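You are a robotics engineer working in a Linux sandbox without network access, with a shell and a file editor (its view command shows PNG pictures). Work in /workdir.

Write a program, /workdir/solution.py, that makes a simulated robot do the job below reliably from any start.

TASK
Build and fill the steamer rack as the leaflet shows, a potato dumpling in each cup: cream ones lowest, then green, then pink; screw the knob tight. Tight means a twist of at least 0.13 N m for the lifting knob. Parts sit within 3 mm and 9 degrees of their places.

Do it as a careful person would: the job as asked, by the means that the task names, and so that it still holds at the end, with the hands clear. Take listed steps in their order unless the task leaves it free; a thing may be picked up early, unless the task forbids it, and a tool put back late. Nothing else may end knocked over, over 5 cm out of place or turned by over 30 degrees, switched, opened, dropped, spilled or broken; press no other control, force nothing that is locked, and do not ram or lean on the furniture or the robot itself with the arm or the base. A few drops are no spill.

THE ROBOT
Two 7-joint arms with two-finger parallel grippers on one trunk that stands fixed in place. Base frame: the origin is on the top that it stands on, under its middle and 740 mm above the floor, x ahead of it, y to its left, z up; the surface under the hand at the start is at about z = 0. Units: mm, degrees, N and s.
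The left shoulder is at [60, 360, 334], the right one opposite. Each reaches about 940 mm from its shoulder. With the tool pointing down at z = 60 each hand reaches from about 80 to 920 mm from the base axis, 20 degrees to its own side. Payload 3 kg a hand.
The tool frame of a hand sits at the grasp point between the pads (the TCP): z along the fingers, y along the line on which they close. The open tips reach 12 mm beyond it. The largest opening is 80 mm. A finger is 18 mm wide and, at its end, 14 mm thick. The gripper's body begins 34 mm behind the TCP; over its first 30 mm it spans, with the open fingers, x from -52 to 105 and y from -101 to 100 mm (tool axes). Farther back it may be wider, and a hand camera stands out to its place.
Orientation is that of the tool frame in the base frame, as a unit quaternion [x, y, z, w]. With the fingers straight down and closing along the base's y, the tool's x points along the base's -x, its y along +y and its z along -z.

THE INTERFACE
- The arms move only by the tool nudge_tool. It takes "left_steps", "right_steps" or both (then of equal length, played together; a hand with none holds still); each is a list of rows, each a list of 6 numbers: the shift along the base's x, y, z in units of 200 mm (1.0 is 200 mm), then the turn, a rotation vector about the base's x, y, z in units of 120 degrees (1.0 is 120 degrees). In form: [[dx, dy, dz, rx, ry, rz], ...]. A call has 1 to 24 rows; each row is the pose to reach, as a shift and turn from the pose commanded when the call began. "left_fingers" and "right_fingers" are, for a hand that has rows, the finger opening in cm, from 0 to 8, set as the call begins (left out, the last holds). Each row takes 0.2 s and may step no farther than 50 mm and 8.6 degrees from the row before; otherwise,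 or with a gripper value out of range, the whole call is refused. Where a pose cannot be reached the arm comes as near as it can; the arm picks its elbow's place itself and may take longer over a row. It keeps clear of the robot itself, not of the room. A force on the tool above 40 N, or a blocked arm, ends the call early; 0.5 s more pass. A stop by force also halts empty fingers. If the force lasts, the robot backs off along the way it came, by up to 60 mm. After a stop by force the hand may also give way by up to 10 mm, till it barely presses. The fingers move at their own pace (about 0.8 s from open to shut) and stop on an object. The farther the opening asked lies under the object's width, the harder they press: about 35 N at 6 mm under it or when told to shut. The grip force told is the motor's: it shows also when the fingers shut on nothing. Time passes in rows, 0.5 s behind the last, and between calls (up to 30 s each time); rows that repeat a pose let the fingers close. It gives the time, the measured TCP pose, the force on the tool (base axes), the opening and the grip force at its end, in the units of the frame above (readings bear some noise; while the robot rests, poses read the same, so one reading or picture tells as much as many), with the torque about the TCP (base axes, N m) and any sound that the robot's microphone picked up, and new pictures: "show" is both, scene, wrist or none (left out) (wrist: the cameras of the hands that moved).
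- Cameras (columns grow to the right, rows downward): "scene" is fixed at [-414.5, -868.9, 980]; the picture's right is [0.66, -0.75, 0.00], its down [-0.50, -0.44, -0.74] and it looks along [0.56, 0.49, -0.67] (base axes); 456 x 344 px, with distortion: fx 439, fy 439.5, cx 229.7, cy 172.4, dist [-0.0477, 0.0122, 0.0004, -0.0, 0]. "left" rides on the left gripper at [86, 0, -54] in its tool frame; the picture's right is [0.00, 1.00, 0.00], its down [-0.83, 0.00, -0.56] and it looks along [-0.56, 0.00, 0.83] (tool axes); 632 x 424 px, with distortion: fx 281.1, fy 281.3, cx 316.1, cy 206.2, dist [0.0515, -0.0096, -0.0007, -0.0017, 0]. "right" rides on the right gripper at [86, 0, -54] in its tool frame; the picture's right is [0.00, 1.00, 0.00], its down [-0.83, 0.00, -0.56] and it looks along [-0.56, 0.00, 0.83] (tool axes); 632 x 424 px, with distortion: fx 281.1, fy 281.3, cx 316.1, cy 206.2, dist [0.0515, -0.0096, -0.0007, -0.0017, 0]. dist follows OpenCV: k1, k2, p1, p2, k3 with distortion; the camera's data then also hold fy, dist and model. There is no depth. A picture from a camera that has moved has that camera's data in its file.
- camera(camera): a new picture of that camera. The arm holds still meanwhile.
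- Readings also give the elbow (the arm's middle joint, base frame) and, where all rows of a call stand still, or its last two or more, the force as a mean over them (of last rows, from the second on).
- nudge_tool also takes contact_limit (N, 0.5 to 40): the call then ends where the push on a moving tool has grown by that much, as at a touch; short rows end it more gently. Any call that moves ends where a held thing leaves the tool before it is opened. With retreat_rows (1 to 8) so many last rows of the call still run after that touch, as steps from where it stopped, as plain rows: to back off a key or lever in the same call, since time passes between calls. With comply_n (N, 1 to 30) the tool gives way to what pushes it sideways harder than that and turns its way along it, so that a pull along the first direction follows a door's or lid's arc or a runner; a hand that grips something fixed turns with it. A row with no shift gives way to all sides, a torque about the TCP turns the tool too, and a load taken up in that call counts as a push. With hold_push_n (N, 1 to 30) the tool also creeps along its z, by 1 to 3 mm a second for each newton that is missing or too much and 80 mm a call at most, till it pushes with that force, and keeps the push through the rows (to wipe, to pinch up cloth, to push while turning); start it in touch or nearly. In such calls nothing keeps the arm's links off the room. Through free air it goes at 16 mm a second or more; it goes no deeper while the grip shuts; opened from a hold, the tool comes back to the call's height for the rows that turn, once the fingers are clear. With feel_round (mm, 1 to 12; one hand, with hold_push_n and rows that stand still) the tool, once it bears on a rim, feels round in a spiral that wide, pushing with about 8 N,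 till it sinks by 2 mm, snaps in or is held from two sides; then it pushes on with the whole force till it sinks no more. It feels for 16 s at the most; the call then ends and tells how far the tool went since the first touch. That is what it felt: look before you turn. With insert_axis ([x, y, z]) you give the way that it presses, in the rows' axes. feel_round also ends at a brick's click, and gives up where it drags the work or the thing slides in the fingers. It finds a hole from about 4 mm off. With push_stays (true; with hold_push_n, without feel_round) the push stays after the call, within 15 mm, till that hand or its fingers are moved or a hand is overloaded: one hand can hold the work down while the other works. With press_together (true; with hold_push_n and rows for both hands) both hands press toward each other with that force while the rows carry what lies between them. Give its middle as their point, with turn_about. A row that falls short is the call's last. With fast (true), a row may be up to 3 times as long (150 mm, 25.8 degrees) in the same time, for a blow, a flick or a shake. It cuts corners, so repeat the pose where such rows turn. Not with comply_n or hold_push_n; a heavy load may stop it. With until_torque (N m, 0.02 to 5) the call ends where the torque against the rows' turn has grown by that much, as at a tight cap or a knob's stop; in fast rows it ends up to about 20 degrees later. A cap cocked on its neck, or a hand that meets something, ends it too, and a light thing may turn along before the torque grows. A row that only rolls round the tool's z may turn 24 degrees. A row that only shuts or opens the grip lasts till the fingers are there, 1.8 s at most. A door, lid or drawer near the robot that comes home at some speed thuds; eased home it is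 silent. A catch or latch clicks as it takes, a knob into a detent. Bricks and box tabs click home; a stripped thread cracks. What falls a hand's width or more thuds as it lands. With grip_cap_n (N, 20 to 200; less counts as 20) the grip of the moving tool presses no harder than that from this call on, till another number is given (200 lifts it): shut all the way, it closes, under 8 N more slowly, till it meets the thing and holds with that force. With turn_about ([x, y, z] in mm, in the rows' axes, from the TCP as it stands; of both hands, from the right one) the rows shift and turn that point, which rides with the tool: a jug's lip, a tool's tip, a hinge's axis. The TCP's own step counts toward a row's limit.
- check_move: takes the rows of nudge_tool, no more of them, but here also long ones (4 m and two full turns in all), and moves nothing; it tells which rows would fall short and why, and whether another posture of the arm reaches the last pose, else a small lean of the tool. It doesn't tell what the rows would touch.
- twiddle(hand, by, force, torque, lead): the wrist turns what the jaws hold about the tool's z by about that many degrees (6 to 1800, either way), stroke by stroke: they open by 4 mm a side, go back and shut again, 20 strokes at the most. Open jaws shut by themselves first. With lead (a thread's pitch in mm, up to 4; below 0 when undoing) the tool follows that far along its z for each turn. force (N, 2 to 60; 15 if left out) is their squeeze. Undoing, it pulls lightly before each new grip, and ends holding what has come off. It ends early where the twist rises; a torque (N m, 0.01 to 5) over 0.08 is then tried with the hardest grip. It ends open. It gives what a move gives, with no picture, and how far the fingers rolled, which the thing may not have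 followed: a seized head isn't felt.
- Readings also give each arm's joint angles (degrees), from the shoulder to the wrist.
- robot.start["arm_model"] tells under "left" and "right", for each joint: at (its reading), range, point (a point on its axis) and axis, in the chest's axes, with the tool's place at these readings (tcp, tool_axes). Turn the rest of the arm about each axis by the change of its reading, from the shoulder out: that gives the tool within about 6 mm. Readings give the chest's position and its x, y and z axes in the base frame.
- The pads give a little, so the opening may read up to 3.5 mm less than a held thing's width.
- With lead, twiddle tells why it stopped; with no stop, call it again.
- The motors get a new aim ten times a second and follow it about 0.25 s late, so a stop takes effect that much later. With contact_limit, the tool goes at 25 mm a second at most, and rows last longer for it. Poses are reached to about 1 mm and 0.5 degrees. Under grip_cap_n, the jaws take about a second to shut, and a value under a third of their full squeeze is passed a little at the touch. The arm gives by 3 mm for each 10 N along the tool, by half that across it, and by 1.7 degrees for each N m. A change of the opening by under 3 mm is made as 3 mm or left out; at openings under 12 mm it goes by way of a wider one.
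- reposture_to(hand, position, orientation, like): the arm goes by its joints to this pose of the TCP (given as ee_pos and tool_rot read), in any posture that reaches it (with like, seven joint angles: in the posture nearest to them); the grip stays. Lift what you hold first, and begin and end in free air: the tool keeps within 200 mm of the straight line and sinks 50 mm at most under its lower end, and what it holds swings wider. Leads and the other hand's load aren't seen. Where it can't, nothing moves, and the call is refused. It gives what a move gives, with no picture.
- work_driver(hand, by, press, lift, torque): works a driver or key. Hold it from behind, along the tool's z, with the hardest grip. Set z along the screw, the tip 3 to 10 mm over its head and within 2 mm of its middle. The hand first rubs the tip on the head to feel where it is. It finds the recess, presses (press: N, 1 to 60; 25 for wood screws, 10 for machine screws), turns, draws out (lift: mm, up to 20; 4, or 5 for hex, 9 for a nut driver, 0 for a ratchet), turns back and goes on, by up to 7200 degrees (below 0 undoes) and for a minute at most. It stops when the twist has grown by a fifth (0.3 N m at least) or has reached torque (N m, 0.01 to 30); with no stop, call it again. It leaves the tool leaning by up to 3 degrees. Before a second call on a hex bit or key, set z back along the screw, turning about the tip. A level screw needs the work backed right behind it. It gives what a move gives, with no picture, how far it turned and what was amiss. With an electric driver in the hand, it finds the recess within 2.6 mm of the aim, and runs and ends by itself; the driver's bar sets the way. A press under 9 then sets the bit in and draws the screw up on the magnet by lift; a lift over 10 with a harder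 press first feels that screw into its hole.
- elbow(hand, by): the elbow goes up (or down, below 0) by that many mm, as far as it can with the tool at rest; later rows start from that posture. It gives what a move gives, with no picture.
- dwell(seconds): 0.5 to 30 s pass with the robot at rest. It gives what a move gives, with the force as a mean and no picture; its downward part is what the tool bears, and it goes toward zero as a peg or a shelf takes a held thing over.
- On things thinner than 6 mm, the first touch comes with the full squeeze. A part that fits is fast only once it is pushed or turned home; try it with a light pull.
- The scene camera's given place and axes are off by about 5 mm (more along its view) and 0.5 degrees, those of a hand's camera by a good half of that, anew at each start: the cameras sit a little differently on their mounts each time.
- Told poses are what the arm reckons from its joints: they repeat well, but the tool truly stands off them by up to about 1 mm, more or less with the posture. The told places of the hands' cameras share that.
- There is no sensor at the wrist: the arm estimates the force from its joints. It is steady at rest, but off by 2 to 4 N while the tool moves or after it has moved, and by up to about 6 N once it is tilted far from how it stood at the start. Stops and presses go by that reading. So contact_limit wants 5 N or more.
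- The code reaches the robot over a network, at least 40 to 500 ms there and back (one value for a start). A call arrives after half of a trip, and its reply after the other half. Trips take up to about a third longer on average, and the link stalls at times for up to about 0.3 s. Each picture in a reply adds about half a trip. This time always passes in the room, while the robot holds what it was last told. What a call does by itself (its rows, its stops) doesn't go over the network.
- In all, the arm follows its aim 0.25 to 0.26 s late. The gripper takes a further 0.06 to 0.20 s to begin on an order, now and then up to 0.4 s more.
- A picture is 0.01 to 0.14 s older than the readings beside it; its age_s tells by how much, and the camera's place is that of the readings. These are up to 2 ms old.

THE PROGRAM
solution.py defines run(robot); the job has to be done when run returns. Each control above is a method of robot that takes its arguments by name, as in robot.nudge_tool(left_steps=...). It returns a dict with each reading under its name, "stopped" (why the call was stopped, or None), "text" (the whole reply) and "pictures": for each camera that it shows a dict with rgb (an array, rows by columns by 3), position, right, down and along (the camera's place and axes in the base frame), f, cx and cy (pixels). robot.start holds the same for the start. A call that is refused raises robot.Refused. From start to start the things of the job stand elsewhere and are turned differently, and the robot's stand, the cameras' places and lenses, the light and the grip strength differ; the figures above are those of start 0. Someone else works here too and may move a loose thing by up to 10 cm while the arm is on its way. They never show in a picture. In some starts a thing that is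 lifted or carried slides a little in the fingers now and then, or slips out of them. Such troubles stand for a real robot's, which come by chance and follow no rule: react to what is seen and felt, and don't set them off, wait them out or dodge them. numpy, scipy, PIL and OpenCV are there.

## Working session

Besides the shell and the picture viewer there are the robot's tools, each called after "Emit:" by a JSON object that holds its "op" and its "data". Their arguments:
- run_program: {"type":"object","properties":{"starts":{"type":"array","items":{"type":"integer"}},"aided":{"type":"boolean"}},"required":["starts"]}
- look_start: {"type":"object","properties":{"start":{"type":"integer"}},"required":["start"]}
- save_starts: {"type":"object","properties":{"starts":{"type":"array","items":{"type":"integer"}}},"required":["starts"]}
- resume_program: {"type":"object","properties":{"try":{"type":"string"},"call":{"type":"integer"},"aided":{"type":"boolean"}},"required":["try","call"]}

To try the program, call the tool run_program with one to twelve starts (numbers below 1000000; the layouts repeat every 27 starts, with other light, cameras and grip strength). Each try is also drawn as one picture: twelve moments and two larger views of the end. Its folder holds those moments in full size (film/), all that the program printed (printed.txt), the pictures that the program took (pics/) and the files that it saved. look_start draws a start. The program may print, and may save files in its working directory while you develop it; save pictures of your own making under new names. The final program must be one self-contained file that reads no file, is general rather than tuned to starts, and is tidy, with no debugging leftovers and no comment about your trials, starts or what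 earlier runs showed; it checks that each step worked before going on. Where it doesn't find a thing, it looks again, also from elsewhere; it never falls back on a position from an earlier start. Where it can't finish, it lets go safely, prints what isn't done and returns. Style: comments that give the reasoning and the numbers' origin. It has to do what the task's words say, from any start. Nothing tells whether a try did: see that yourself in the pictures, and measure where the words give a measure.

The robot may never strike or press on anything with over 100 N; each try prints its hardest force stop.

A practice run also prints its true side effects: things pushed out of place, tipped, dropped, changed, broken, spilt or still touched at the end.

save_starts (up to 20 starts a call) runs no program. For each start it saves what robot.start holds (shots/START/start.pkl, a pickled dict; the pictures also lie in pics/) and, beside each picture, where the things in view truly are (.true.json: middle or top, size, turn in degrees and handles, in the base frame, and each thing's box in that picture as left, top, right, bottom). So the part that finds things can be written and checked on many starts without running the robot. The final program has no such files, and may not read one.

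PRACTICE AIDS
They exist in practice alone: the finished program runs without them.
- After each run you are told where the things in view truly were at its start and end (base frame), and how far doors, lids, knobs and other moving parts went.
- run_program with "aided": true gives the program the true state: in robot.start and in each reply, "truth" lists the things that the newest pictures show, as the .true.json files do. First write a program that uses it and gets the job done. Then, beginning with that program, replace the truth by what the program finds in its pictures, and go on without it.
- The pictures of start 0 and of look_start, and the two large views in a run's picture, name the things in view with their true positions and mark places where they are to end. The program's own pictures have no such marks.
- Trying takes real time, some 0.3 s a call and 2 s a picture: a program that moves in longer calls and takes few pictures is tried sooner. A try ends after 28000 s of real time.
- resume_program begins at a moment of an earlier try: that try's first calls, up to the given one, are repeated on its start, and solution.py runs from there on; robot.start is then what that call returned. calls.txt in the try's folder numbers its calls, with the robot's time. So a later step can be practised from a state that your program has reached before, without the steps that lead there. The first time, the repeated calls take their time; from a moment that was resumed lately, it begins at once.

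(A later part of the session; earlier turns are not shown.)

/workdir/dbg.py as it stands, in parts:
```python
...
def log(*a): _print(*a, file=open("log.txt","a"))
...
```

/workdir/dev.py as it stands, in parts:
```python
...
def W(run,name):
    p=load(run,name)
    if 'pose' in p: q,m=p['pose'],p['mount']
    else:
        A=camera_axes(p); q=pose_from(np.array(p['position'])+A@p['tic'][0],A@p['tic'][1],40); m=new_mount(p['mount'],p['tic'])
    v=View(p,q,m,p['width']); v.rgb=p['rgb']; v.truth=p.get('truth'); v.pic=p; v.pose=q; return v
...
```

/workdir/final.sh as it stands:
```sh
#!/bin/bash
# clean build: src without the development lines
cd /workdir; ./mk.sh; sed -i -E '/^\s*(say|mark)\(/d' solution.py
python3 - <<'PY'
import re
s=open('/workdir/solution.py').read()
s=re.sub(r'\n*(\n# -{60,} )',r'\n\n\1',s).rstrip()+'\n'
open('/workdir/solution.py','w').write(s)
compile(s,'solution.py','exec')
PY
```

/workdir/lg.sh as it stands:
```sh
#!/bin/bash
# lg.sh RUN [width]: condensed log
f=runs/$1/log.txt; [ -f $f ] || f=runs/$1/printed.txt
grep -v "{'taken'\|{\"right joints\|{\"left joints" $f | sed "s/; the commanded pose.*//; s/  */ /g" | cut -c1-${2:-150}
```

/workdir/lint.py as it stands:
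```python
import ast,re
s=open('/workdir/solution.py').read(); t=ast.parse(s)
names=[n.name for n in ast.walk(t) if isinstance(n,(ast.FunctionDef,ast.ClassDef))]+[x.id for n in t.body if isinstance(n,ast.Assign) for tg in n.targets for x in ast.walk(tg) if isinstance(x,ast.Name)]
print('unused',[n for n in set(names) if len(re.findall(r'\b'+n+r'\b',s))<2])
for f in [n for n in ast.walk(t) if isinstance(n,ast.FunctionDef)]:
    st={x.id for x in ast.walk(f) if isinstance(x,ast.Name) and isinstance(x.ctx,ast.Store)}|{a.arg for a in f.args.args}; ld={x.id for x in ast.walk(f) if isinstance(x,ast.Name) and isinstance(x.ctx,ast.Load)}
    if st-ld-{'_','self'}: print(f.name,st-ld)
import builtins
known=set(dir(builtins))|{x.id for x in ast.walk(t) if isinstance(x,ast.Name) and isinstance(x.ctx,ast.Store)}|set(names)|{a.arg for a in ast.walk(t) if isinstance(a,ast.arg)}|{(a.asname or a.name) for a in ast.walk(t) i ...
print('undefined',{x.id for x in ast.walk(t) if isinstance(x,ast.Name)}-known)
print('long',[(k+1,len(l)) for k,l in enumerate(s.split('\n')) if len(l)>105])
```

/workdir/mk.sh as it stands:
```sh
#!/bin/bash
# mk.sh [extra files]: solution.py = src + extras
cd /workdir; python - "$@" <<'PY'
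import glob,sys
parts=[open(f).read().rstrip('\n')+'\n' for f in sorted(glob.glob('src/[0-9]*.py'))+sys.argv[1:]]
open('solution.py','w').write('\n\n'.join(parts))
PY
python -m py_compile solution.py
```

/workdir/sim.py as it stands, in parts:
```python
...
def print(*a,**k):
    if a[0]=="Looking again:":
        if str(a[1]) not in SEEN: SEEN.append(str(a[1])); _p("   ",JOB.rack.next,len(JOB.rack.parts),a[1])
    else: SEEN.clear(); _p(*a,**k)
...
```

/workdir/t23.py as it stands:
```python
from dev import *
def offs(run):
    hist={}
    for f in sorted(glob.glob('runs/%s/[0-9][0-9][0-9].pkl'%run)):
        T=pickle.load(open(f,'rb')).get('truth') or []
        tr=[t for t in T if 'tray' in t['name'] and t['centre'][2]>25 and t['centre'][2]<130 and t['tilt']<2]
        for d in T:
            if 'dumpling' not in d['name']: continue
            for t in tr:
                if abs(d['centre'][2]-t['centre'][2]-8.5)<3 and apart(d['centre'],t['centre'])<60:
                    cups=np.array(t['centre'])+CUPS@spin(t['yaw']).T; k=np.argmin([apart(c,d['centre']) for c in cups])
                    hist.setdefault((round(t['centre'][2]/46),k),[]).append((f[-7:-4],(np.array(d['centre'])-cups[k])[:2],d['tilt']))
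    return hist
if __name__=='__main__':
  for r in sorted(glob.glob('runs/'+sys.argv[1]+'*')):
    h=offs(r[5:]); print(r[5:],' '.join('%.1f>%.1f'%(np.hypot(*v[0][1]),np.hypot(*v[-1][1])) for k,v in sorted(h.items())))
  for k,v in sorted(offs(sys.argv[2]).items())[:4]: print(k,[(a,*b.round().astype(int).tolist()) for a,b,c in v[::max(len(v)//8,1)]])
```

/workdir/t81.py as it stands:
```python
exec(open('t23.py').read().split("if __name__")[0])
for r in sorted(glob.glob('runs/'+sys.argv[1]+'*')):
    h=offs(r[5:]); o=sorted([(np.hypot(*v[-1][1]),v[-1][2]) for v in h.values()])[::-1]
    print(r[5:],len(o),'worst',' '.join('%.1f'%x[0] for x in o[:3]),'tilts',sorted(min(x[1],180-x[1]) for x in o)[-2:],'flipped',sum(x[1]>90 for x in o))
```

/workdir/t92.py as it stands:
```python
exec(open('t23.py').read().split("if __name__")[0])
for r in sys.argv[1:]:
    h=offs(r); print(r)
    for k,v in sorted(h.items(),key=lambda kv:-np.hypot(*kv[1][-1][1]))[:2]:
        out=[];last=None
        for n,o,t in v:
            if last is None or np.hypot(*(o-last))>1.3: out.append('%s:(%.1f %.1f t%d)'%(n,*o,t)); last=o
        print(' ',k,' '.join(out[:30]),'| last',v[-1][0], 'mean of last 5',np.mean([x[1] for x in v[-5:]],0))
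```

```bash
cd /workdir; ./lg.sh 071_start182 150 | grep -v "rings\|low dots\| dots \|margins" | head -50
```

```text
# 0 tray call 893 pic 0 t 1464.8 cpu 1
 inspected knob [ 522.19 -439.51 13.62] [ 0.19 0.49 -2.38] 0.0 2.89 001 002 003
 post [0. 0. 0.] 0.67
 seen tray [ 486.99 -336.08 13.72] [-0.21 -0.54 13.72] 28.63
 seen tray [ 486.76 -336.28 13.57] [-0.23 -0.2 -0.16] 28.74
 grip [ 488.2 -338.91 35.57 -61.26 -45. 0. ] [-0.2 -0.39 0.63] 24.2 43.7
 in hand [-0.29 -0.57 0.31] [ 8.9 5.62 -0.12]
 lowest [ 403.69 -214.88 150.47 23.65 -34.72 0.45] 12
 in hand [-0.01 0.01 0.01] [-0. -0.03 0.01]
 in hand [ 0. 0. -0.01] [-0.02 -0.03 -0.01]
 stud [array([ 0.16, -0.31, 189. ])] [ 0.52 -0.07 177.03]
 in hand [ 0.03 0.01 -0.01] [ 0.09 -0.03 0.01]
 wiggled [ -0.21 0.46 168.32] [ 1. -0.2 0.2]
 lowered [ 0.29 -0.24 129.02] [0.7 2. 1.6]
 seated [-0.04 -0.08 0.15] -0.2 0.11
# 1 tube call 952 pic 13 t 1557.4 cpu 6
 seen tube [ 246.92 -148.97 28. ] [ 0.45 0.82 28. ] 0.0
 grip [ 247.27 -144.98 22. 85. -45. 0. ] [-0.07 -0.02 0.5 ] 22.0 43.8
 in hand [-0.19 0.12 0. ] [0. 0. 0.]
 lowest [ 407.27 -211.53 156.5 54.78 -44.99 -0.32] 0
 in hand [-0.09 -0.17 1.16] [0. 0. 0.]
 in hand [ 0.11 -0.01 -0.39] [0. 0. 0.]
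 stud [array([ -0.1, 0. , 189. ])] [ 0.72 -0.19 176.2 ]
 in hand [ 0.09 0.18 -0.78] [0. 0. 0.]
 wiggled [ 0.45 -0.18 167.4 ] [-2.3 2.7 0.1]
 lowered [ -0.25 -0.28 134.7 ] [-1.6 0.8 3.9]
 wall 0.56
# 2 pink call 983 pic 19 t 1610.6 cpu 7
 plan 3 [ 312.02 -382.36 10. ] [ 311.53 -382.01 33.06 -35. -25. 0. ] [ 448.21 -232.5 145.38 15. -25. 0. ]
 seen pink [ 312.73 -382.37 10. ] [ 0.7 -0.01 0. ] 0.0
 grip [ 312.23 -382.02 33.06 -35. -25. 0. ] [0.37 0.22 0.04] 37.3 1.7
 in hand [0.44 0.19 0. ] [0. 0. 0.]
 in hand [-0.16 0.03 0. ] [0. 0. 0.]
 in hand [-0.08 0.04 0. ] [0. 0. 0.]
 placed [ 0.61 -0.09 17.8 ]
# 3 pink call 1009 pic 24 t 1654.3 cpu 11
```

```bash
cd /workdir; cp -r src src_072; ./final.sh; python3 lint.py | head; ./mk.sh dbg.py
```

```text
unused []
undefined set()
long []
```

Emit:
{"op": "run_program", "data": {"starts": [188,189,190,191,192,193,194,195,196,197,198,199], "aided": true}}

```text
start 188: the program ran to its end; ended at 2234 s after 1230 calls; force stops 0; side effects: none; picture: runs/072_start188/film.png
truly, at the start (base frame, mm): steamer foot middle [329.0, -200.0, 94.0], turned -90.0 degrees; plain dumpling middle [272.0, -580.0, 25.0], turned -70.0 degrees; plain dumpling middle [408.0, -531.0, 25.0], turned -70.0 degrees; plain dumpling middle [340.0, -555.0, 25.0], turned -70.0 degrees; plain dumpling middle [226.0, -453.0, 25.0], turned -70.0 degrees; steamer tray middle [275.0, -20.0, 9.0], turned -82.0 degrees; spacer tube middle [197.0, -139.0, 14.0], turned -77.0 degrees; spinach dumpling middle [384.0, -467.0, 25.0], turned -70.0 degrees; spinach dumpling middle [337.0, -339.0, 25.0], turned -70.0 degrees; spinach dumpling middle [249.0, -517.0, 25.0], turned -70.0 degrees; spinach dumpling middle [317.0, -492.0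, 25.0], turned -70.0 degrees; steamer tray middle [460.0, -10.0, 9.0], turned -104.0 degrees; spacer tube middle [230.0, -189.0, 14.0], turned -83.0 degrees; beet dumpling middle [293.0, -428.0, 25.0], turned -70.0 degrees; beet dumpling middle [361.0, -403.0, 25.0], turned -70.0 degrees; beet dumpling middle [202.0, -389.0, 25.0], turned -70.0 degrees
truly, at the end (base frame, mm): steamer tray middle [380.0, -183.0, 33.0], turned -152.0 degrees; steamer tray middle [380.0, -183.0, 125.0], turned -61.0 degrees; drip cover middle [380.0, -183.0, 169.0], turned -150.0 degrees; lifting knob middle [380.0, -183.0, 190.0], turned -109.0 degrees; steamer leaflet middle [696.0, -222.0, 133.0], turned -86.0 degrees
Looking again: a move was cut short: stopped in row 12 (right hand): the held thing left the tool; the co
Looking again: the cream dumpling is not in the fingers as it was
Looking again: the pink dumpling is not in the fingers as it was
Looking again: there is no clear way

start 189: the program ran to its end; ended at 1664 s after 993 calls; force stops 0; side effects: none; picture: runs/072_start189/film.png
truly, at the start (base frame, mm): steamer foot middle [384.0, -209.0, 94.0], turned -96.0 degrees; plain dumpling middle [233.0, -556.0, 25.0], turned -93.0 degrees; plain dumpling middle [377.0, -563.0, 25.0], turned -93.0 degrees; plain dumpling middle [305.0, -559.0, 25.0], turned -93.0 degrees; plain dumpling middle [240.0, -420.0, 25.0], turned -93.0 degrees; steamer tray middle [253.0, -23.0, 9.0], turned -80.0 degrees; spacer tube middle [209.0, -146.0, 14.0], turned -120.0 degrees; spinach dumpling middle [380.0, -495.0, 25.0], turned -93.0 degrees; spinach dumpling middle [387.0, -359.0, 25.0], turned -93.0 degrees; spinach dumpling middle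 [237.0, -488.0, 25.0], turned -93.0 degrees; spinach dumpling middle [309.0, -492.0, 25.0], turned -93.0 degrees; steamer tray middle [459.0, -21.0, 9.0], turned -95.0 degrees; spacer tube middle [203.0, -202.0, 14.0], turned -116.0 degrees; beet dumpling middle [312.0, -424.0, 25.0], turned -93.0 degrees; beet dumpling middle [384.0, -427.0, 25.0], turned -93.0 degrees; beet dumpling middle [243.0, -352.0, 25.0], turned -93.0 degrees
truly, at the end (base frame, mm): steamer foot middle [389.0, -200.0, 94.0], turned -64.0 degrees; steamer tray middle [389.0, -200.0, 79.0], turned -63.0 degrees; steamer tray middle [389.0, -200.0, 33.0], turned -154.0 degrees; beet dumpling middle [344.0, -187.0, 133.0], turned 24.0 degrees; beet dumpling middle [403.0, -156.0, 133.0], turned -48.0 degrees; steamer tray middle [388.0, -200.0, 125.0], turned -64.0 degrees; drip cover middle [388.0, -200.0, 169.0], turned 117.0 degrees; lifting knob middle [389.0, -200.0, 190.0], turned -82.0 degrees; steamer leaflet middle [686.0, -309.0, 133.0], turned -96.0 degrees
Looking again: the green dumpling is not where it was
Looking again: a move was cut short: stopped in row 6 (right hand): the held thing left the tool; the com
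Looking again: the stud does not show in the hole

start 190: the program ran to its end; ended at 1534 s after 916 calls; force stops 0; side effects: none; picture: runs/072_start190/film.png
truly, at the start (base frame, mm): steamer foot middle [320.0, -204.0, 94.0], turned -89.0 degrees; plain dumpling middle [379.0, -592.0, 25.0], turned -79.0 degrees; plain dumpling middle [308.0, -606.0, 25.0], turned -79.0 degrees; plain dumpling middle [211.0, -487.0, 25.0], turned -79.0 degrees; steamer tray middle [265.0, -30.0, 9.0], turned -88.0 degrees; spacer tube middle [206.0, -159.0, 14.0], turned -71.0 degrees; spinach dumpling middle [365.0, -526.0, 25.0], turned -79.0 degrees; spinach dumpling middle [339.0, -392.0, 25.0], turned -79.0 degrees; spinach dumpling middle [295.0, -540.0, 25.0], turned -79.0 degrees; steamer tray middle [458.0, -23.0, 9.0], turned -98.0 degrees; spacer tube middle [193.0, -208.0, 14.0], turned -89.0 degrees; beet dumpling middle [282.0, -473.0, 25.0], turned -79.0 degrees; beet dumpling middle [352.0, -459.0, 25.0], turned -79.0 degrees; beet dumpling middle [198.0, -421.0, 25.0], turned -79.0 degrees; beet dumpling middle [268.0, -406.0, 25.0], turned -79.0 degrees; steamer tray middle [234.0, 184.0, 9.0], turned -66.0 degrees
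truly, at the end (base frame, mm): steamer foot middle [361.0, -171.0, 94.0], turned -58.0 degrees; plain dumpling middle [315.0, -162.0, 41.0], turned 53.0 degrees; steamer tray middle [361.0, -172.0, 33.0], turned -147.0 degrees; spinach dumpling middle [373.0, -125.0, 87.0], turned 43.0 degrees; spinach dumpling middle [316.0, -161.0, 87.0], turned 17.0 degrees; steamer tray middle [362.0, -171.0, 79.0], turned -148.0 degrees; beet dumpling middle [372.0, -127.0, 133.0], turned -23.0 degrees; beet dumpling middle [316.0, -161.0, 133.0], turned 53.0 degrees; steamer tray middle [362.0, -172.0, 125.0], turned -58.0 degrees; drip cover middle [361.0, -172.0, 169.0], turned -149.0 degrees; lifting knob middle [361.0, -171.0, 190.0], turned 125.0 degrees; steamer leaflet middle [685.0, -243.0, 133.0], turned -91.0 degrees
Looking again: a move was cut short: out of reach
Looking again: a move was cut short: out of reach

start 191: the program ran to its end; ended at 1609 s after 891 calls; force stops 0; side effects: none; picture: runs/072_start191/film.png
truly, at the start (base frame, mm): steamer foot middle [348.0, -232.0, 94.0], turned -95.0 degrees; plain dumpling middle [224.0, -610.0, 25.0], turned -89.0 degrees; plain dumpling middle [368.0, -606.0, 25.0], turned -89.0 degrees; plain dumpling middle [296.0, -608.0, 25.0], turned -89.0 degrees; plain dumpling middle [221.0, -474.0, 25.0], turned -89.0 degrees; steamer tray middle [244.0, -24.0, 9.0], turned -81.0 degrees; spacer tube middle [181.0, -142.0, 14.0], turned -81.0 degrees; spinach dumpling middle [366.0, -538.0, 25.0], turned -89.0 degrees; spinach dumpling middle [363.0, -402.0, 25.0], turned -89.0 degrees; spinach dumpling middle [223.0, -542.0, 25.0], turned -89.0 degrees; spinach dumpling middle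 [295.0, -540.0, 25.0], turned -89.0 degrees; steamer tray middle [449.0, -19.0, 9.0], turned -103.0 degrees; spacer tube middle [225.0, -168.0, 14.0], turned -110.0 degrees; beet dumpling middle [293.0, -472.0, 25.0], turned -89.0 degrees; beet dumpling middle [365.0, -470.0, 25.0], turned -89.0 degrees; beet dumpling middle [220.0, -406.0, 25.0], turned -89.0 degrees
truly, at the end (base frame, mm): steamer foot middle [397.0, -219.0, 94.0], turned -67.0 degrees; plain dumpling middle [379.0, -262.0, 41.0], turned -136.0 degrees; steamer tray middle [396.0, -218.0, 79.0], turned -67.0 degrees; spinach dumpling middle [379.0, -262.0, 87.0], turned -109.0 degrees; steamer tray middle [397.0, -219.0, 33.0], turned -157.0 degrees; beet dumpling middle [353.0, -201.0, 133.0], turned 16.0 degrees; beet dumpling middle [379.0, -262.0, 133.0], turned -142.0 degrees; beet dumpling middle [440.0, -236.0, 133.0], turned -107.0 degrees; steamer tray middle [396.0, -218.0, 125.0], turned -67.0 degrees; drip cover middle [396.0, -218.0, 169.0], turned -158.0 degrees; lifting knob middle [397.0, -219.0, 190.0], turned -152.0 degrees; steamer leaflet middle [692.0, -177.0, 133.0], turned -83.0 degrees
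Looking again: the stud does not show in the hole

start 192: the program ran to its end; ended at 1557 s after 952 calls; force stops 0; side effects: none; picture: runs/072_start192/film.png
truly, at the start (base frame, mm): steamer foot middle [379.0, -217.0, 94.0], turned -109.0 degrees; plain dumpling middle [255.0, -604.0, 25.0], turned -72.0 degrees; plain dumpling middle [392.0, -561.0, 25.0], turned -72.0 degrees; plain dumpling middle [324.0, -583.0, 25.0], turned -72.0 degrees; plain dumpling middle [214.0, -475.0, 25.0], turned -72.0 degrees; steamer tray middle [269.0, -16.0, 9.0], turned -88.0 degrees; spacer tube middle [175.0, -142.0, 14.0], turned -94.0 degrees; spinach dumpling middle [372.0, -496.0, 25.0], turned -72.0 degrees; spinach dumpling middle [330.0, -366.0, 25.0], turned -72.0 degrees; spinach dumpling middle [235.0, -540.0, 25.0], turned -72.0 degrees; spinach dumpling middle [303.0, -518.0, 25.0], turned -72.0 degrees; steamer tray middle [463.0, -27.0, 9.0], turned -95.0 degrees; spacer tube middle [245.0, -140.0, 14.0], turned -121.0 degrees; beet dumpling middle [282.0, -453.0, 25.0], turned -72.0 degrees; beet dumpling middle [351.0, -431.0, 25.0], turned -72.0 degrees; beet dumpling middle [193.0, -410.0, 25.0], turned -72.0 degrees
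truly, at the end (base frame, mm): steamer tray middle [444.0, -181.0, 79.0], turned -154.0 degrees; steamer tray middle [444.0, -180.0, 33.0], turned -154.0 degrees; beet dumpling middle [428.0, -226.0, 133.0], turned -115.0 degrees; steamer tray middle [444.0, -181.0, 125.0], turned -64.0 degrees; drip cover middle [443.0, -181.0, 169.0], turned -154.0 degrees; lifting knob middle [444.0, -180.0, 190.0], turned 143.0 degrees; steamer leaflet middle [713.0, -262.0, 133.0], turned -91.0 degrees
Looking again: a move was cut short: stopped in row 13 (right hand): the held thing left the tool; the co

start 193: the program ran to its end; ended at 1930 s after 1119 calls; force stops 0; side effects: none; picture: runs/072_start193/film.png
truly, at the start (base frame, mm): steamer foot middle [338.0, -216.0, 94.0], turned -77.0 degrees; plain dumpling middle [261.0, -599.0, 25.0], turned -76.0 degrees; plain dumpling middle [400.0, -563.0, 25.0], turned -76.0 degrees; plain dumpling middle [330.0, -581.0, 25.0], turned -76.0 degrees; plain dumpling middle [227.0, -467.0, 25.0], turned -76.0 degrees; steamer tray middle [275.0, -20.0, 9.0], turned -82.0 degrees; spacer tube middle [180.0, -158.0, 14.0], turned -94.0 degrees; spinach dumpling middle [383.0, -497.0, 25.0], turned -76.0 degrees; spinach dumpling middle [349.0, -366.0, 25.0], turned -76.0 degrees; spinach dumpling middle [244.0, -533.0, 25.0], turned -76.0 degrees; spinach dumpling middle [313.0, -515.0, 25.0], turned -76.0 degrees; steamer tray middle [465.0, -17.0, 9.0], turned -100.0 degrees; spacer tube middle [223.0, -157.0, 14.0], turned -100.0 degrees; beet dumpling middle [297.0, -450.0, 25.0], turned -76.0 degrees; beet dumpling middle [366.0, -432.0, 25.0], turned -76.0 degrees; beet dumpling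 middle [210.0, -402.0, 25.0], turned -76.0 degrees
truly, at the end (base frame, mm): steamer foot middle [387.0, -201.0, 94.0], turned -64.0 degrees; plain dumpling middle [343.0, -185.0, 41.0], turned 43.0 degrees; plain dumpling middle [403.0, -156.0, 41.0], turned -35.0 degrees; steamer tray middle [388.0, -200.0, 79.0], turned -155.0 degrees; spinach dumpling middle [343.0, -184.0, 87.0], turned 7.0 degrees; steamer tray middle [388.0, -200.0, 33.0], turned -154.0 degrees; beet dumpling middle [343.0, -185.0, 133.0], turned 48.0 degrees; steamer tray middle [387.0, -201.0, 125.0], turned -64.0 degrees; drip cover middle [388.0, -200.0, 169.0], turned -64.0 degrees; lifting knob middle [387.0, -201.0, 190.0], turned 171.0 degrees; steamer leaflet middle [698.0, -146.0, 133.0], turned -89.0 degrees
Looking again: a move was cut short: stopped in row 9 (right hand): the held thing left the tool; the com
Looking again: a move was cut short: stopped in row 1 (right hand): the held thing left the tool; the com
Looking again: the green dumpling is not in the fingers as it was
Looking again: the green dumpling is not in the fingers as it was

start 194: the program ran to its end; ended at 1621 s after 854 calls; force stops 0; side effects: none; picture: runs/072_start194/film.png
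truly, at the start (base frame, mm): steamer foot middle [328.0, -199.0, 94.0], turned -88.0 degrees; plain dumpling middle [230.0, -583.0, 25.0], turned -92.0 degrees; plain dumpling middle [374.0, -589.0, 25.0], turned -92.0 degrees; plain dumpling middle [302.0, -586.0, 25.0], turned -92.0 degrees; plain dumpling middle [235.0, -448.0, 25.0], turned -92.0 degrees; steamer tray middle [257.0, -28.0, 9.0], turned -86.0 degrees; spacer tube middle [198.0, -143.0, 14.0], turned -112.0 degrees; spinach dumpling middle [376.0, -521.0, 25.0], turned -92.0 degrees; spinach dumpling middle [382.0, -385.0, 25.0], turned -92.0 degrees; spinach dumpling middle [232.0, -516.0, 25.0], turned -92.0 degrees; spinach dumpling middle [304.0, -518.0, 25.0], turned -92.0 degrees; steamer tray middle [460.0, -10.0, 9.0], turned -104.0 degrees; spacer tube middle [177.0, -195.0, 14.0], turned -92.0 degrees; beet dumpling middle [307.0, -450.0, 25.0], turned -92.0 degrees; beet dumpling middle [379.0, -453.0, 25.0], turned -92.0 degrees; beet dumpling middle [238.0, -380.0, 25.0], turned -92.0 degrees
truly, at the end (base frame, mm): steamer foot middle [370.0, -189.0, 94.0], turned -61.0 degrees; plain dumpling middle [359.0, -235.0, 41.0], turned -106.0 degrees; steamer tray middle [371.0, -189.0, 33.0], turned -59.0 degrees; spinach dumpling middle [356.0, -233.0, 87.0], turned -114.0 degrees; steamer tray middle [370.0, -189.0, 79.0], turned -151.0 degrees; beet dumpling middle [357.0, -234.0, 133.0], turned -151.0 degrees; beet dumpling middle [325.0, -176.0, 133.0], turned 27.0 degrees; steamer tray middle [370.0, -189.0, 125.0], turned -61.0 degrees; drip cover middle [370.0, -189.0, 169.0], turned -152.0 degrees; lifting knob middle [370.0, -189.0, 190.0], turned -136.0 degrees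; steamer leaflet middle [668.0, -265.0, 133.0], turned -91.0 degrees

start 195: the program ran to its end; ended at 1494 s after 888 calls; force stops 0; side effects: none; picture: runs/072_start195/film.png
truly, at the start (base frame, mm): steamer foot middle [337.0, -196.0, 94.0], turned -83.0 degrees; plain dumpling middle [272.0, -618.0, 25.0], turned -71.0 degrees; plain dumpling middle [409.0, -571.0, 25.0], turned -71.0 degrees; plain dumpling middle [341.0, -595.0, 25.0], turned -71.0 degrees; plain dumpling middle [228.0, -489.0, 25.0], turned -71.0 degrees; steamer tray middle [257.0, -20.0, 9.0], turned -88.0 degrees; spacer tube middle [186.0, -154.0, 14.0], turned -105.0 degrees; spinach dumpling middle [387.0, -507.0, 25.0], turned -71.0 degrees; spinach dumpling middle [342.0, -378.0, 25.0], turned -71.0 degrees; spinach dumpling middle [250.0, -554.0, 25.0], turned -71.0 degrees; spinach dumpling middle [318.0, -530.0, 25.0], turned -71.0 degrees; steamer tray middle [460.0, -10.0, 9.0], turned -104.0 degrees; spacer tube middle [206.0, -215.0, 14.0], turned -94.0 degrees; beet dumpling middle [296.0, -466.0, 25.0], turned -71.0 degrees; beet dumpling middle [364.0, -443.0, 25.0], turned -71.0 degrees; beet dumpling middle [206.0, -425.0, 25.0], turned -71.0 degrees
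truly, at the end (base frame, mm): steamer foot middle [389.0, -200.0, 94.0], turned -64.0 degrees; plain dumpling middle [374.0, -245.0, 41.0], turned -120.0 degrees; steamer tray middle [389.0, -200.0, 79.0], turned -154.0 degrees; spinach dumpling middle [373.0, -244.0, 87.0], turned -110.0 degrees; steamer tray middle [389.0, -201.0, 33.0], turned -154.0 degrees; beet dumpling middle [433.0, -216.0, 133.0], turned -50.0 degrees; beet dumpling middle [373.0, -245.0, 133.0], turned -138.0 degrees; beet dumpling middle [345.0, -185.0, 133.0], turned 48.0 degrees; steamer tray middle [389.0, -200.0, 125.0], turned -64.0 degrees; drip cover middle [388.0, -200.0, 169.0], turned -155.0 degrees; lifting knob middle [389.0, -200.0, 190.0], turned 176.0 degrees; steamer leaflet middle [689.0, -179.0, 133.0], turned -85.0 degrees
Looking again: the rack has been moved
Looking again: there is no clear way

start 196: the program ran to its end; ended at 1764 s after 848 calls; force stops 0; side effects: none; picture: runs/072_start196/film.png
truly, at the start (base frame, mm): steamer foot middle [393.0, -225.0, 94.0], turned -108.0 degrees; plain dumpling middle [223.0, -590.0, 25.0], turned -101.0 degrees; plain dumpling middle [365.0, -617.0, 25.0], turned -101.0 degrees; plain dumpling middle [294.0, -603.0, 25.0], turned -101.0 degrees; plain dumpling middle [249.0, -456.0, 25.0], turned -101.0 degrees; steamer tray middle [267.0, -36.0, 9.0], turned -89.0 degrees; spacer tube middle [273.0, -258.0, 14.0], turned -66.0 degrees; spinach dumpling middle [378.0, -550.0, 25.0], turned -101.0 degrees; spinach dumpling middle [404.0, -417.0, 25.0], turned -101.0 degrees; spinach dumpling middle [236.0, -523.0, 25.0], turned -101.0 degrees; spinach dumpling middle [307.0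, -537.0, 25.0], turned -101.0 degrees; steamer tray middle [455.0, -20.0, 9.0], turned -103.0 degrees; spacer tube middle [221.0, -159.0, 14.0], turned -110.0 degrees; beet dumpling middle [320.0, -470.0, 25.0], turned -101.0 degrees; beet dumpling middle [391.0, -484.0, 25.0], turned -101.0 degrees; beet dumpling middle [262.0, -389.0, 25.0], turned -101.0 degrees
truly, at the end (base frame, mm): steamer foot middle [403.0, -235.0, 94.0], turned -71.0 degrees; plain dumpling middle [382.0, -278.0, 41.0], turned -123.0 degrees; steamer tray middle [404.0, -236.0, 79.0], turned -161.0 degrees; spinach dumpling middle [384.0, -278.0, 87.0], turned -159.0 degrees; steamer tray middle [404.0, -235.0, 33.0], turned -160.0 degrees; beet dumpling middle [361.0, -216.0, 133.0], turned 6.0 degrees; beet dumpling middle [383.0, -278.0, 133.0], turned -151.0 degrees; beet dumpling middle [446.0, -255.0, 133.0], turned -78.0 degrees; steamer tray middle [404.0, -236.0, 125.0], turned -70.0 degrees; drip cover middle [403.0, -236.0, 169.0], turned -71.0 degrees; lifting knob middle [403.0, -235.0, 190.0], turned -165.0 degrees; steamer leaflet middle [683.0, -137.0, 133.0], turned -89.0 degrees

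start 197: the program ran to its end; ended at 1437 s after 879 calls; force stops 0; side effects: none; picture: runs/072_start197/film.png
truly, at the start (base frame, mm): steamer foot middle [343.0, -200.0, 94.0], turned -98.0 degrees; plain dumpling middle [202.0, -554.0, 25.0], turned -110.0 degrees; plain dumpling middle [338.0, -602.0, 25.0], turned -110.0 degrees; plain dumpling middle [270.0, -578.0, 25.0], turned -110.0 degrees; plain dumpling middle [248.0, -426.0, 25.0], turned -110.0 degrees; steamer tray middle [275.0, -20.0, 9.0], turned -82.0 degrees; spacer tube middle [191.0, -141.0, 14.0], turned -116.0 degrees; spinach dumpling middle [361.0, -538.0, 25.0], turned -110.0 degrees; spinach dumpling middle [407.0, -410.0, 25.0], turned -110.0 degrees; spinach dumpling middle [225.0, -490.0, 25.0], turned -110.0 degrees; spinach dumpling middle [293.0, -514.0, 25.0], turned -110.0 degrees; steamer tray middle [460.0, -10.0, 9.0], turned -104.0 degrees; spacer tube middle [192.0, -207.0, 14.0], turned -99.0 degrees; beet dumpling middle [316.0, -450.0, 25.0], turned -110.0 degrees; beet dumpling middle [384.0, -474.0, 25.0], turned -110.0 degrees; beet dumpling middle [271.0, -362.0, 25.0], turned -110.0 degrees
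truly, at the end (base frame, mm): steamer tray middle [362.0, -194.0, 33.0], turned -151.0 degrees; steamer tray middle [362.0, -195.0, 79.0], turned -151.0 degrees; beet dumpling middle [375.0, -149.0, 133.0], turned -39.0 degrees; beet dumpling middle [317.0, -183.0, 133.0], turned 1.0 degrees; steamer tray middle [362.0, -194.0, 125.0], turned -61.0 degrees; drip cover middle [362.0, -194.0, 169.0], turned -152.0 degrees; lifting knob middle [362.0, -194.0, 190.0], turned -176.0 degrees; steamer leaflet middle [677.0, -180.0, 133.0], turned -89.0 degrees
Looking again: the knob is not where it seemed to be

start 198: the program ran to its end; ended at 1406 s after 827 calls; force stops 0; side effects: none; picture: runs/072_start198/film.png
truly, at the start (base frame, mm): steamer foot middle [333.0, -230.0, 94.0], turned -89.0 degrees; plain dumpling middle [226.0, -611.0, 25.0], turned -94.0 degrees; plain dumpling middle [370.0, -621.0, 25.0], turned -94.0 degrees; plain dumpling middle [298.0, -616.0, 25.0], turned -94.0 degrees; plain dumpling middle [236.0, -475.0, 25.0], turned -94.0 degrees; steamer tray middle [253.0, -17.0, 9.0], turned -93.0 degrees; spinach dumpling middle [375.0, -554.0, 25.0], turned -94.0 degrees; spinach dumpling middle [385.0, -418.0, 25.0], turned -94.0 degrees; spinach dumpling middle [231.0, -543.0, 25.0], turned -94.0 degrees; spinach dumpling middle [303.0, -548.0, 25.0], turned -94.0 degrees; steamer tray middle [474.0, -19.0, 9.0], turned -103.0 degrees; beet dumpling middle [308.0, -481.0, 25.0], turned -94.0 degrees; beet dumpling middle [380.0, -486.0, 25.0], turned -94.0 degrees; beet dumpling middle [241.0, -407.0, 25.0], turned -94.0 degrees; beet dumpling middle [313.0, -413.0, 25.0], turned -94.0 degrees;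 steamer tray middle [211.0, 177.0, 9.0], turned -51.0 degrees
truly, at the end (base frame, mm): steamer foot middle [389.0, -200.0, 94.0], turned -64.0 degrees; plain dumpling middle [373.0, -244.0, 41.0], turned -113.0 degrees; steamer tray middle [389.0, -199.0, 79.0], turned -154.0 degrees; spinach dumpling middle [372.0, -244.0, 87.0], turned -115.0 degrees; steamer tray middle [389.0, -200.0, 33.0], turned -154.0 degrees; beet dumpling middle [344.0, -185.0, 133.0], turned 12.0 degrees; beet dumpling middle [373.0, -245.0, 133.0], turned -149.0 degrees; steamer tray middle [389.0, -200.0, 125.0], turned -64.0 degrees; drip cover middle [388.0, -200.0, 169.0], turned -65.0 degrees; lifting knob middle [389.0, -200.0, 190.0], turned -137.0 degrees; steamer leaflet middle [692.0, -225.0, 133.0], turned -93.0 degrees
Looking again: the green dumpling is not where it was

start 199: the program ran to its end; ended at 1489 s after 774 calls; force stops 0; side effects: none; picture: runs/072_start199/film.png
truly, at the start (base frame, mm): steamer foot middle [396.0, -215.0, 94.0], turned -102.0 degrees; plain dumpling middle [270.0, -609.0, 25.0], turned -72.0 degrees; plain dumpling middle [406.0, -564.0, 25.0], turned -72.0 degrees; plain dumpling middle [338.0, -587.0, 25.0], turned -72.0 degrees; plain dumpling middle [227.0, -480.0, 25.0], turned -72.0 degrees; steamer tray middle [261.0, -19.0, 9.0], turned -95.0 degrees; spacer tube middle [181.0, -221.0, 14.0], turned -92.0 degrees; spinach dumpling middle [385.0, -499.0, 25.0], turned -72.0 degrees; spinach dumpling middle [342.0, -370.0, 25.0], turned -72.0 degrees; spinach dumpling middle [248.0, -545.0, 25.0], turned -72.0 degrees; spinach dumpling middle [317.0, -522.0, 25.0], turned -72.0 degrees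; steamer tray middle [474.0, -21.0, 9.0], turned -106.0 degrees; spacer tube middle [238.0, -151.0, 14.0], turned -76.0 degrees; beet dumpling middle [295.0, -458.0, 25.0], turned -72.0 degrees; beet dumpling middle [364.0, -435.0, 25.0], turned -72.0 degrees; beet dumpling middle [205.0, -416.0, 25.0], turned -72.0 degrees
truly, at the end (base frame, mm): steamer foot middle [389.0, -200.0, 94.0], turned -64.0 degrees; plain dumpling middle [344.0, -185.0, 41.0], turned 48.0 degrees; steamer tray middle [389.0, -200.0, 79.0], turned -153.0 degrees; spinach dumpling middle [345.0, -186.0, 87.0], turned 6.0 degrees; steamer tray middle [389.0, -200.0, 33.0], turned -154.0 degrees; beet dumpling middle [405.0, -157.0, 133.0], turned -20.0 degrees; beet dumpling middle [345.0, -185.0, 133.0], turned 47.0 degrees; steamer tray middle [389.0, -201.0, 125.0], turned -64.0 degrees; drip cover middle [389.0, -201.0, 169.0], turned -65.0 degrees; lifting knob middle [389.0, -200.0, 190.0], turned -121.0 degrees; steamer leaflet middle [706.0, -188.0, 133.0], turned -88.0 degrees
```

```bash
cd /workdir; python3 t81.py 072 2>&1 | cut -c1-200 | head -30; for s in 188 190 195; do echo == $s; ./lg.sh 072_start$s 170 | grep -B5 -A2 "no clear way\|out of reach" | cut -c1-170 | head -40; done
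```

```text
072_start188 8 worst 2.3 1.9 1.9 tilts [0, 0] flipped 0
072_start189 8 worst 1.6 1.1 1.1 tilts [0, 0] flipped 0
072_start190 12 worst 1.8 1.2 0.7 tilts [0, 0] flipped 0
072_start191 8 worst 1.6 1.2 1.2 tilts [0, 0] flipped 0
072_start192 8 worst 1.9 1.8 1.0 tilts [0, 0] flipped 0
072_start193 8 worst 1.0 1.0 0.9 tilts [0, 0] flipped 1
072_start194 8 worst 2.0 1.8 1.1 tilts [0, 0] flipped 0
072_start195 8 worst 1.9 1.3 1.0 tilts [0, 0] flipped 0
072_start196 8 worst 2.0 1.8 1.4 tilts [0, 0] flipped 0
072_start197 8 worst 1.9 1.9 1.1 tilts [0, 0] flipped 0
072_start198 12 worst 1.6 1.4 1.0 tilts [0, 0] flipped 0
072_start199 8 worst 2.7 1.9 1.6 tilts [0, 0] flipped 0
== 188
 inspected pink [172.94 63.88 18.38] [-0.93 -1.26 2.38] 40.51 3.08 205 206 207
 inspected pink [172.92 63.82 18.46] [-0.02 -0.06 2.46] 40.99 3.08 208 209 210
 regrip pink [172.92 63.82 0. ] [0.24 0.61 0.75] [174.07 66.74 24.79 68.58 -52. 0. ] 6.0
 grip [174.07 66.74 24.79 68.58 -52. 0. ] [0.13 0.66 0.01] 37.3 0.7
 aside [173.88 65.01 0. ] 80.0 [175.31 64.98 21.95 185. -11. 0. ] 9.96
Looking again: there is no clear way
# 29 pink call 1017 pic 210 t 1715.0 cpu 135
 aside [210.49 53.46 0. ] 80.0 [211.29 52.28 21.95 130. -11. 0. ] 8.72
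== 190
 stand [ 320.2 -203.45 0. ] [ 361.06 -171.88 0. ] 31.26 5.16 [ 320.2 -203.45 168. 90.74 -25. 0. ] 8.0
 POST? None
 post [-0.1 0. 0. ] -1.34
# 1 tray call 75 pic 21 t 95.7 cpu 12
 stand [ 294.29 -180.55 0. ] [ 361.06 -171.88 0. ] 1.34 2.02 [ 294.29 -180.55 168. 30.66 -25. 0. ] 8.0
Looking again: a move was cut short: out of reach
# 2 tray call 82 pic 22 t 109.0 cpu 13
Looking again: a move was cut short: out of reach
# 3 tray call 86 pic 22 t 114.5 cpu 13
 post [-0.7 1.1 0. ] 2.09
== 195
 in hand [0. 0.02 0.02] [ 0.03 -0.05 -0.01]
 wiggled [ 0.38 -0.17 167.59] [-1.5 0. -0.1]
 lowered [-0.62 -0.07 73.69] [-2. 0.5 0.2]
 seated [-0.39 0.33 0.09] 0.06 0.09
# 11 tube call 389 pic 85 t 597.9 cpu 49
Looking again: there is no clear way
# 12 tube call 416 pic 85 t 606.3 cpu 50
 post [-0.1 0.2 0. ] -0.18
```

```bash
cd /workdir; python3 t92.py 072_start199 072_start188 2>&1 | cut -c1-200 | head; echo; sed -n '72,92p' runs/072_start190/arm.txt | cut -c1-190; ./lg.sh 072_start190 400 | sed -n 1,22p | cut -c1-330; grep -n "^ *! " runs/072_start190/log.txt | head -8 | cut -c1-400
```

```text
072_start199
  (1, np.int64(1)) 037:(0.2 -1.6 t0) 159:(-0.8 -2.6 t0) | last 159 mean of last 5 [-0.02 -1.77]
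  (1, np.int64(2)) 047:(0.6 -1.8 t0) | last 159 mean of last 5 [ 0.57 -1.82]
072_start188
  (2, np.int64(3)) 146:(1.3 -1.9 t0) | last 257 mean of last 5 [ 1.33 -1.86]
  (1, np.int64(2)) 071:(-1.9 -0.3 t0) | last 257 mean of last 5 [-1.22 -0.52]

155.000 207.700 433.900 -267.000 124.100 -0.461 0.887 0.000 -0.003 -49.500 -4.300 65.600 158.800 9.600 23.600 -47.600 124.000 -319.000 651.900 40.000 0.200 0.300 0.200 1.100
157.000 211.000 434.100 -266.400 123.900 -0.461 0.887 0.000 -0.003 -49.600 -4.200 65.700 158.700 9.300 23.600 -47.300 124.000 -319.800 652.000 51.800 0.000 0.000 0.600 1.600
159.000 214.400 448.200 -246.500 73.000 -0.125 0.932 -0.046 -0.337 -31.700 37.500 47.700 124.200 -24.900 74.100 21.000 293.100 -432.000 550.900 51.800 0.000 -0.300 -0.500 -1.000
160.000 215.700 448.100 -246.200 73.100 -0.125 0.932 -0.045 -0.337 -10.900 28.500 26.700 125.100 -11.600 70.000 10.300 279.000 -364.100 576.900 51.800 0.000 0.600 0.000 -0.600
161.000 216.900 448.800 -246.300 52.700 -0.120 0.932 -0.047 -0.340 -10.000 31.600 25.600 124.200 -12.800 68.400 11.600 292.000 -365.100 564.100 51.800 0.100 0.600 -0.900 -0.500
162.000 218.000 448.900 -246.300 52.900 -0.120 0.932 -0.047 -0.340 -0.600 29.700 16.300 124.300 -7.600 67.600 7.500 285.000 -339.100 569.100 51.800 0.200 1.000 -0.200 -1.100
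163.000 219.800 448.700 -246.300 36.200 -0.125 0.932 -0.046 -0.337 -0.300 31.800 16.000 124.100 -8.400 65.500 7.400 294.000 -338.900 561.000 51.800 0.100 -0.300 1.000 -1.300
164.000 222.200 449.300 -246.200 22.200 -0.125 0.932 -0.046 -0.337 0.000 33.900 15.500 123.400 -9.000 64.200 7.700 302.000 -338.100 552.100 51.800 0.100 -0.400 -0.600 0.000
165.000 223.800 449.300 -246.200 22.100 -0.125 0.932 -0.046 -0.337 0.000 33.900 15.500 123.400 -9.000 64.100 7.700 302.000 -338.100 552.100 35.100 43.000 -0.400 -0.700 0.000
166.000 225.600 448.900 -246.300 57.200 -0.125 0.932 -0.046 -0.337 -0.600 28.900 16.400 124.800 -7.500 67.600 6.900 282.000 -339.000 572.900 34.800 42.800 1.100 0.300 -0.600
168.000 230.200 493.700 -438.600 66.600 0.664 0.664 0.242 -0.242 -25.200 22.100 4.000 135.100 48.000 51.200 28.400 239.000 -438.000 596.100 34.800 42.600 0.200 -1.600 -1.700
169.000 231.400 492.900 -438.200 57.300 0.664 0.664 0.242 -0.242 -25.200 23.400 4.100 134.800 48.500 50.400 27.600 244.100 -439.900 590.900 34.800 42.700 0.600 -1.300 -1.500
170.000 235.800 492.400 -438.100 22.700 0.664 0.664 0.243 -0.243 -25.400 28.900 4.600 132.800 50.400 47.700 24.500 266.100 -450.000 571.000 34.800 42.800 1.100 -1.800 0.000
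171.000 237.200 492.300 -438.100 22.700 0.667 0.661 0.243 -0.241 -25.400 28.800 4.700 133.000 50.900 47.500 24.600 264.800 -450.100 570.800 51.800 0.200 1.400 -1.400 -0.300
172.000 239.000 492.400 -438.600 52.500 0.667 0.661 0.243 -0.241 -25.200 24.100 4.100 134.700 49.300 49.900 27.100 247.100 -442.000 589.100 51.800 0.100 0.500 -1.400 0.100
174.000 242.700 493.400 -432.000 74.400 0.020 0.985 0.005 -0.174 -12.800 19.200 3.800 134.300 -4.600 46.600 -2.900 238.000 -394.900 604.900 51.800 0.000 -0.400 -0.900 -0.600
175.000 246.100 494.800 -426.600 75.000 -0.675 0.738 0.001 0.000 -29.500 14.600 18.100 148.000 -13.700 18.800 -83.700 207.800 -414.100 620.100 51.800 0.000 -0.600 0.500 0.700
178.000 250.000 487.600 -445.200 74.700 0.238 0.968 0.016 -0.073 -12.100 14.800 0.500 143.500 4.100 30.000 12.300 217.200 -393.100 619.000 51.800 0.000 -1.000 -1.000 1.000
179.000 253.400 484.200 -459.000 69.700 0.811 0.570 0.110 -0.075 -16.000 14.600 3.000 146.800 41.900 21.900 57.100 213.900 -400.100 619.000 51.800 0.300 -1.000 -1.300 0.700
182.000 257.600 501.700 -437.400 74.400 0.044 0.999 -0.002 0.000 -14.400 14.700 3.900 146.700 -3.700 18.700 -2.100 216.000 -394.000 619.100 51.800 0.100 -0.200 -1.000 -0.600
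185.000 263.400 407.600 -135.400 182.200 -0.525 0.824 -0.113 -0.184 9.800 3.500 27.400 136.600 -14.000 63.600 -18.700 144.900 -307.000 644.900 51.800 0.100 0.100 -1.000 1.400
 lumps knob 0.8 0.98 [ 448. -244. 0.]
 lumps knob 0.8 0.98 [ 448. -242. 0.]
 post [-0.5 -0.5 0. ] 0.74
# 0 tray call 29 pic 9 t 37.4 cpu 7
 inspected knob [ 447.2 -246.5 13.27] [-0.8 -4.5 -2.73] 0.0 2.81 010 011 012
 stand [ 320.2 -203.45 0. ] [ 361.06 -171.88 0. ] 31.26 5.16 [ 320.2 -203.45 168. 90.74 -25. 0. ] 8.0
 POST? None
 post [-0.1 0. 0. ] -1.34
# 1 tray call 75 pic 21 t 95.7 cpu 12
 stand [ 294.29 -180.55 0. ] [ 361.06 -171.88 0. ] 1.34 2.02 [ 294.29 -180.55 168. 30.66 -25. 0. ] 8.0
Looking again: a move was cut short: out of reach
# 2 tray call 82 pic 22 t 109.0 cpu 13
Looking again: a move was cut short: out of reach
# 3 tray call 86 pic 22 t 114.5 cpu 13
 post [-0.7 1.1 0. ] 2.09
 seated
 lumps knob 0.8 1.0 [ 450. -246. 0.]
# 4 tray call 113 pic 31 t 138.3 cpu 17
 inspected knob [ 447.2 -246.5 13.6] [-2.8 -0.5 -2.4] 0.0 2.79 032 033 034
 stand [ 324.55 -180.35 0. ] [ 361.06 -171.88 0. ] -0.75 7.61 [ 324.55 -180.35 168. 32.75 0. 0. ] 6.0
 post [0.1 0.8 0. ] -0.29
# 5 tray call 142 pic 38 t 182.2 cpu 20
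303:  ! 910 twiddle 1514.0 {'stopped': 'the twist at the wrist rose to the torque asked for'}
305:  ! 911 twiddle 1527.4 {'stopped': 'the twist at the wrist rose to the torque asked for'}
```

```bash
cd /workdir; awk '$1>=50 && $1<=92 {printf "%d t%.0f p %.0f %.0f %.0f q %.2f %.2f %.2f %.2f j %.0f %.0f %.0f %.0f %.0f %.0f %.0f w %.1f g %.0f f %.1f %.1f %.1f\n",$1,$2,$3,$4,$5,$6,$7,$8,$9,$10,$11,$12,$13,$14,$15,$16,$20,$21,$22,$23,$24}' runs/072_start190/arm.txt; cat > t103.py <<'E'
from dev import *
r='072_start190'
for n in range(13,28):
    v=W(r,'%03d'%n)
    print(n,[t['centre'][:2] for t in v.truth or [] if 'foot' in t['name']],end='; ')
E
python3 t103.py
```

```text
50 t75 p 361 -171 168 q 0.85 -0.47 0.19 0.11 j 34 -12 6 160 -37 42 -52 w 10.0 g 43 f -0.9 -1.1 -9.9
51 t76 p 361 -171 168 q 0.85 -0.47 0.19 0.11 j 34 -12 6 160 -37 42 -52 w 40.0 g 0 f -0.9 -1.5 0.1
53 t80 p 408 -136 183 q -0.52 0.82 -0.12 -0.18 j 31 3 6 137 -13 63 -19 w 40.0 g 0 f -0.9 0.7 1.7
56 t82 p 396 -96 182 q -0.52 0.82 -0.12 -0.18 j 33 5 9 134 -11 65 -16 w 40.0 g 0 f -0.6 -1.1 -0.1
59 t84 p 359 -114 183 q -0.53 0.82 -0.12 -0.18 j 34 -0 10 141 -10 63 -15 w 40.0 g 0 f 0.0 -0.5 -0.1
62 t87 p 380 -131 305 q -0.52 0.81 -0.15 -0.23 j 32 -6 9 128 -11 88 -20 w 40.0 g 0 f -0.5 0.7 0.0
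65 t89 p 309 -138 304 q -0.55 0.79 -0.16 -0.23 j 38 -17 10 139 -9 87 -20 w 40.0 g 0 f 0.5 0.2 0.1
68 t92 p 334 -137 183 q -0.59 0.78 -0.13 -0.17 j 36 -7 8 149 -13 60 -22 w 40.0 g 0 f 0.5 0.7 -0.4
71 t94 p 316 -100 183 q -0.59 0.78 -0.13 -0.17 j 39 -4 11 146 -11 62 -18 w 40.0 g 0 f 0.3 0.1 0.9
74 t96 p 282 -124 183 q -0.59 0.78 -0.13 -0.17 j 40 -11 12 153 -9 61 -18 w 40.0 g 0 f 0.5 0.2 -0.2
77 t99 p 294 -180 225 q -0.26 0.94 -0.05 -0.21 j 31 -20 6 154 4 70 2 w 40.0 g 0 f 0.6 0.1 -0.9
79 t103 p 294 -180 168 q -0.26 0.94 -0.06 -0.21 j 30 -12 6 157 4 60 3 w 40.0 g 0 f 0.5 -0.9 0.8
80 t104 p 295 -180 168 q -0.26 0.94 -0.06 -0.21 j 30 -12 6 157 4 60 2 w 10.0 g 43 f 2.4 -3.0 1.0
81 t106 p 294 -181 178 q -0.26 0.94 -0.06 -0.21 j 30 -14 6 157 4 62 2 w 10.0 g 43 f 0.0 -1.2 -10.2
82 t109 p 362 -171 184 q -0.27 0.94 -0.06 -0.21 j 28 -4 4 145 1 64 -1 w 10.0 g 43 f -5.1 -2.3 18.2
84 t112 p 361 -171 184 q -0.27 0.94 -0.05 -0.21 j 28 -4 4 145 1 64 -2 w 40.0 g 0 f 0.9 1.1 0.2
86 t114 p 310 -138 298 q -0.55 0.79 -0.17 -0.22 j 36 -17 12 140 -10 86 -20 w 40.0 g 0 f 0.4 0.5 0.9
88 t117 p 294 -136 305 q -0.68 0.68 -0.19 -0.20 j 40 -22 14 144 -14 83 -33 w 40.0 g 0 f 0.1 0.5 0.4
91 t119 p 341 -139 304 q -0.55 0.79 -0.16 -0.23 j 34 -13 11 136 -11 87 -23 w 40.0 g 0 f 1.0 -0.4 -0.2
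13 [[320.0, -204.0]]; 14 [[294.0, -181.0]]; 15 [[294.0, -181.0]]; 16 [[294.0, -181.0]]; 17 [[294.0, -181.0]]; 18 [[294.0, -181.0]]; 19 [[294.0, -181.0]]; 20 [[294.0, -181.0]]; 21 [[294.0, -181.0]]; 22 [[294.0, -181.0]]; 23 [[325.0, -181.0]]; 24 [[325.0, -181.0]]; 25 [[325.0, -181.0]]; 26 [[325.0, -181.0]]; 27 [[325.0, -181.0]]; 
```

```bash
cd /workdir; cat > t104.py <<'E'
import glob,re,collections
c=collections.Counter(); n=0
for f in sorted(glob.glob('runs/0[5-7]*/log.txt')):
    L=[l for l in open(f) if "{'taken'" not in l and 'joints' not in l]
    if not any(l.startswith('# 0') and 'tray' in l for l in L) or len(L)<200: continue
    n+=1; kind=None; last=''
    for l in L:
        if l.startswith('#'): kind=l.split()[2]; last='start'
        elif l.startswith('Looking'):
            w=re.sub(r'stopped in row \d+ \(right hand\): ','',l[15:].strip())[:60]
            w=re.sub('cream|green|pink','X',w)
            c[(re.sub('cream|green|pink','X',kind or '-'),last,w)]+=1; kind='rec'; last='-'
        else:
            t=l.split()[0] if l.split() else ''
            if t in('grip','lowest','stud','wiggled','lowered','aside','stand','dots','low','placed','knob','regrip'): last=t
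print(n)
for k,v in sorted(c.items(),key=lambda kv:-kv[1])[:45]: print(v,*k,sep=' | ')
E
python3 t104.py
```

```text
48
19 | X | grip | the X dumpling is not in the fingers as it was
12 | X | start | no loose X dumpling is in sight
10 | tray | start | the tray is not where it was
6 | tray | lowest | a move was cut short: the held thing left the tool; the comm
5 | tray | stand | the rack has been moved
5 | X | start | the X dumpling is not where it was
4 | tube | start | the tube is not where it was
3 | tray | grip | a move was cut short: the held thing left the tool; the comm
3 | tube | lowest | a move was cut short: the held thing left the tool; the comm
3 | lid | stud | the stud does not show in the hole
2 | X | start | the fingers do not press on the dumpling
2 | tube | grip | a move was cut short: the held thing left the tool; the comm
2 | tray | start | the knob is not where it seemed to be
1 | X | start | the knob is not where it seemed to be
1 | - |  | the tray's perforations were not found
1 | tray | aside | a move was cut short: the held thing left the tool; the comm
1 | lid | lowest | a move was cut short: the held thing left the tool; the comm
1 | X | start | the X dumpling is not where it seemed to be
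1 | lid | lowest | the lid met the stud
1 | tray | wiggled | the tray catches on the post's shoulder
1 | tray | grip | the hand has no room at the post
1 | tray | start | no loose tray is in sight
1 | X | aside | there is no clear way
1 | tray | stand | a move was cut short: out of reach
1 | tray | start | a move was cut short: out of reach
1 | tray | stand | a move was cut short: the held thing left the tool; the comm
1 | X | grip | a move was cut short: the held thing left the tool; the comm
1 | tube | start | there is no clear way
```

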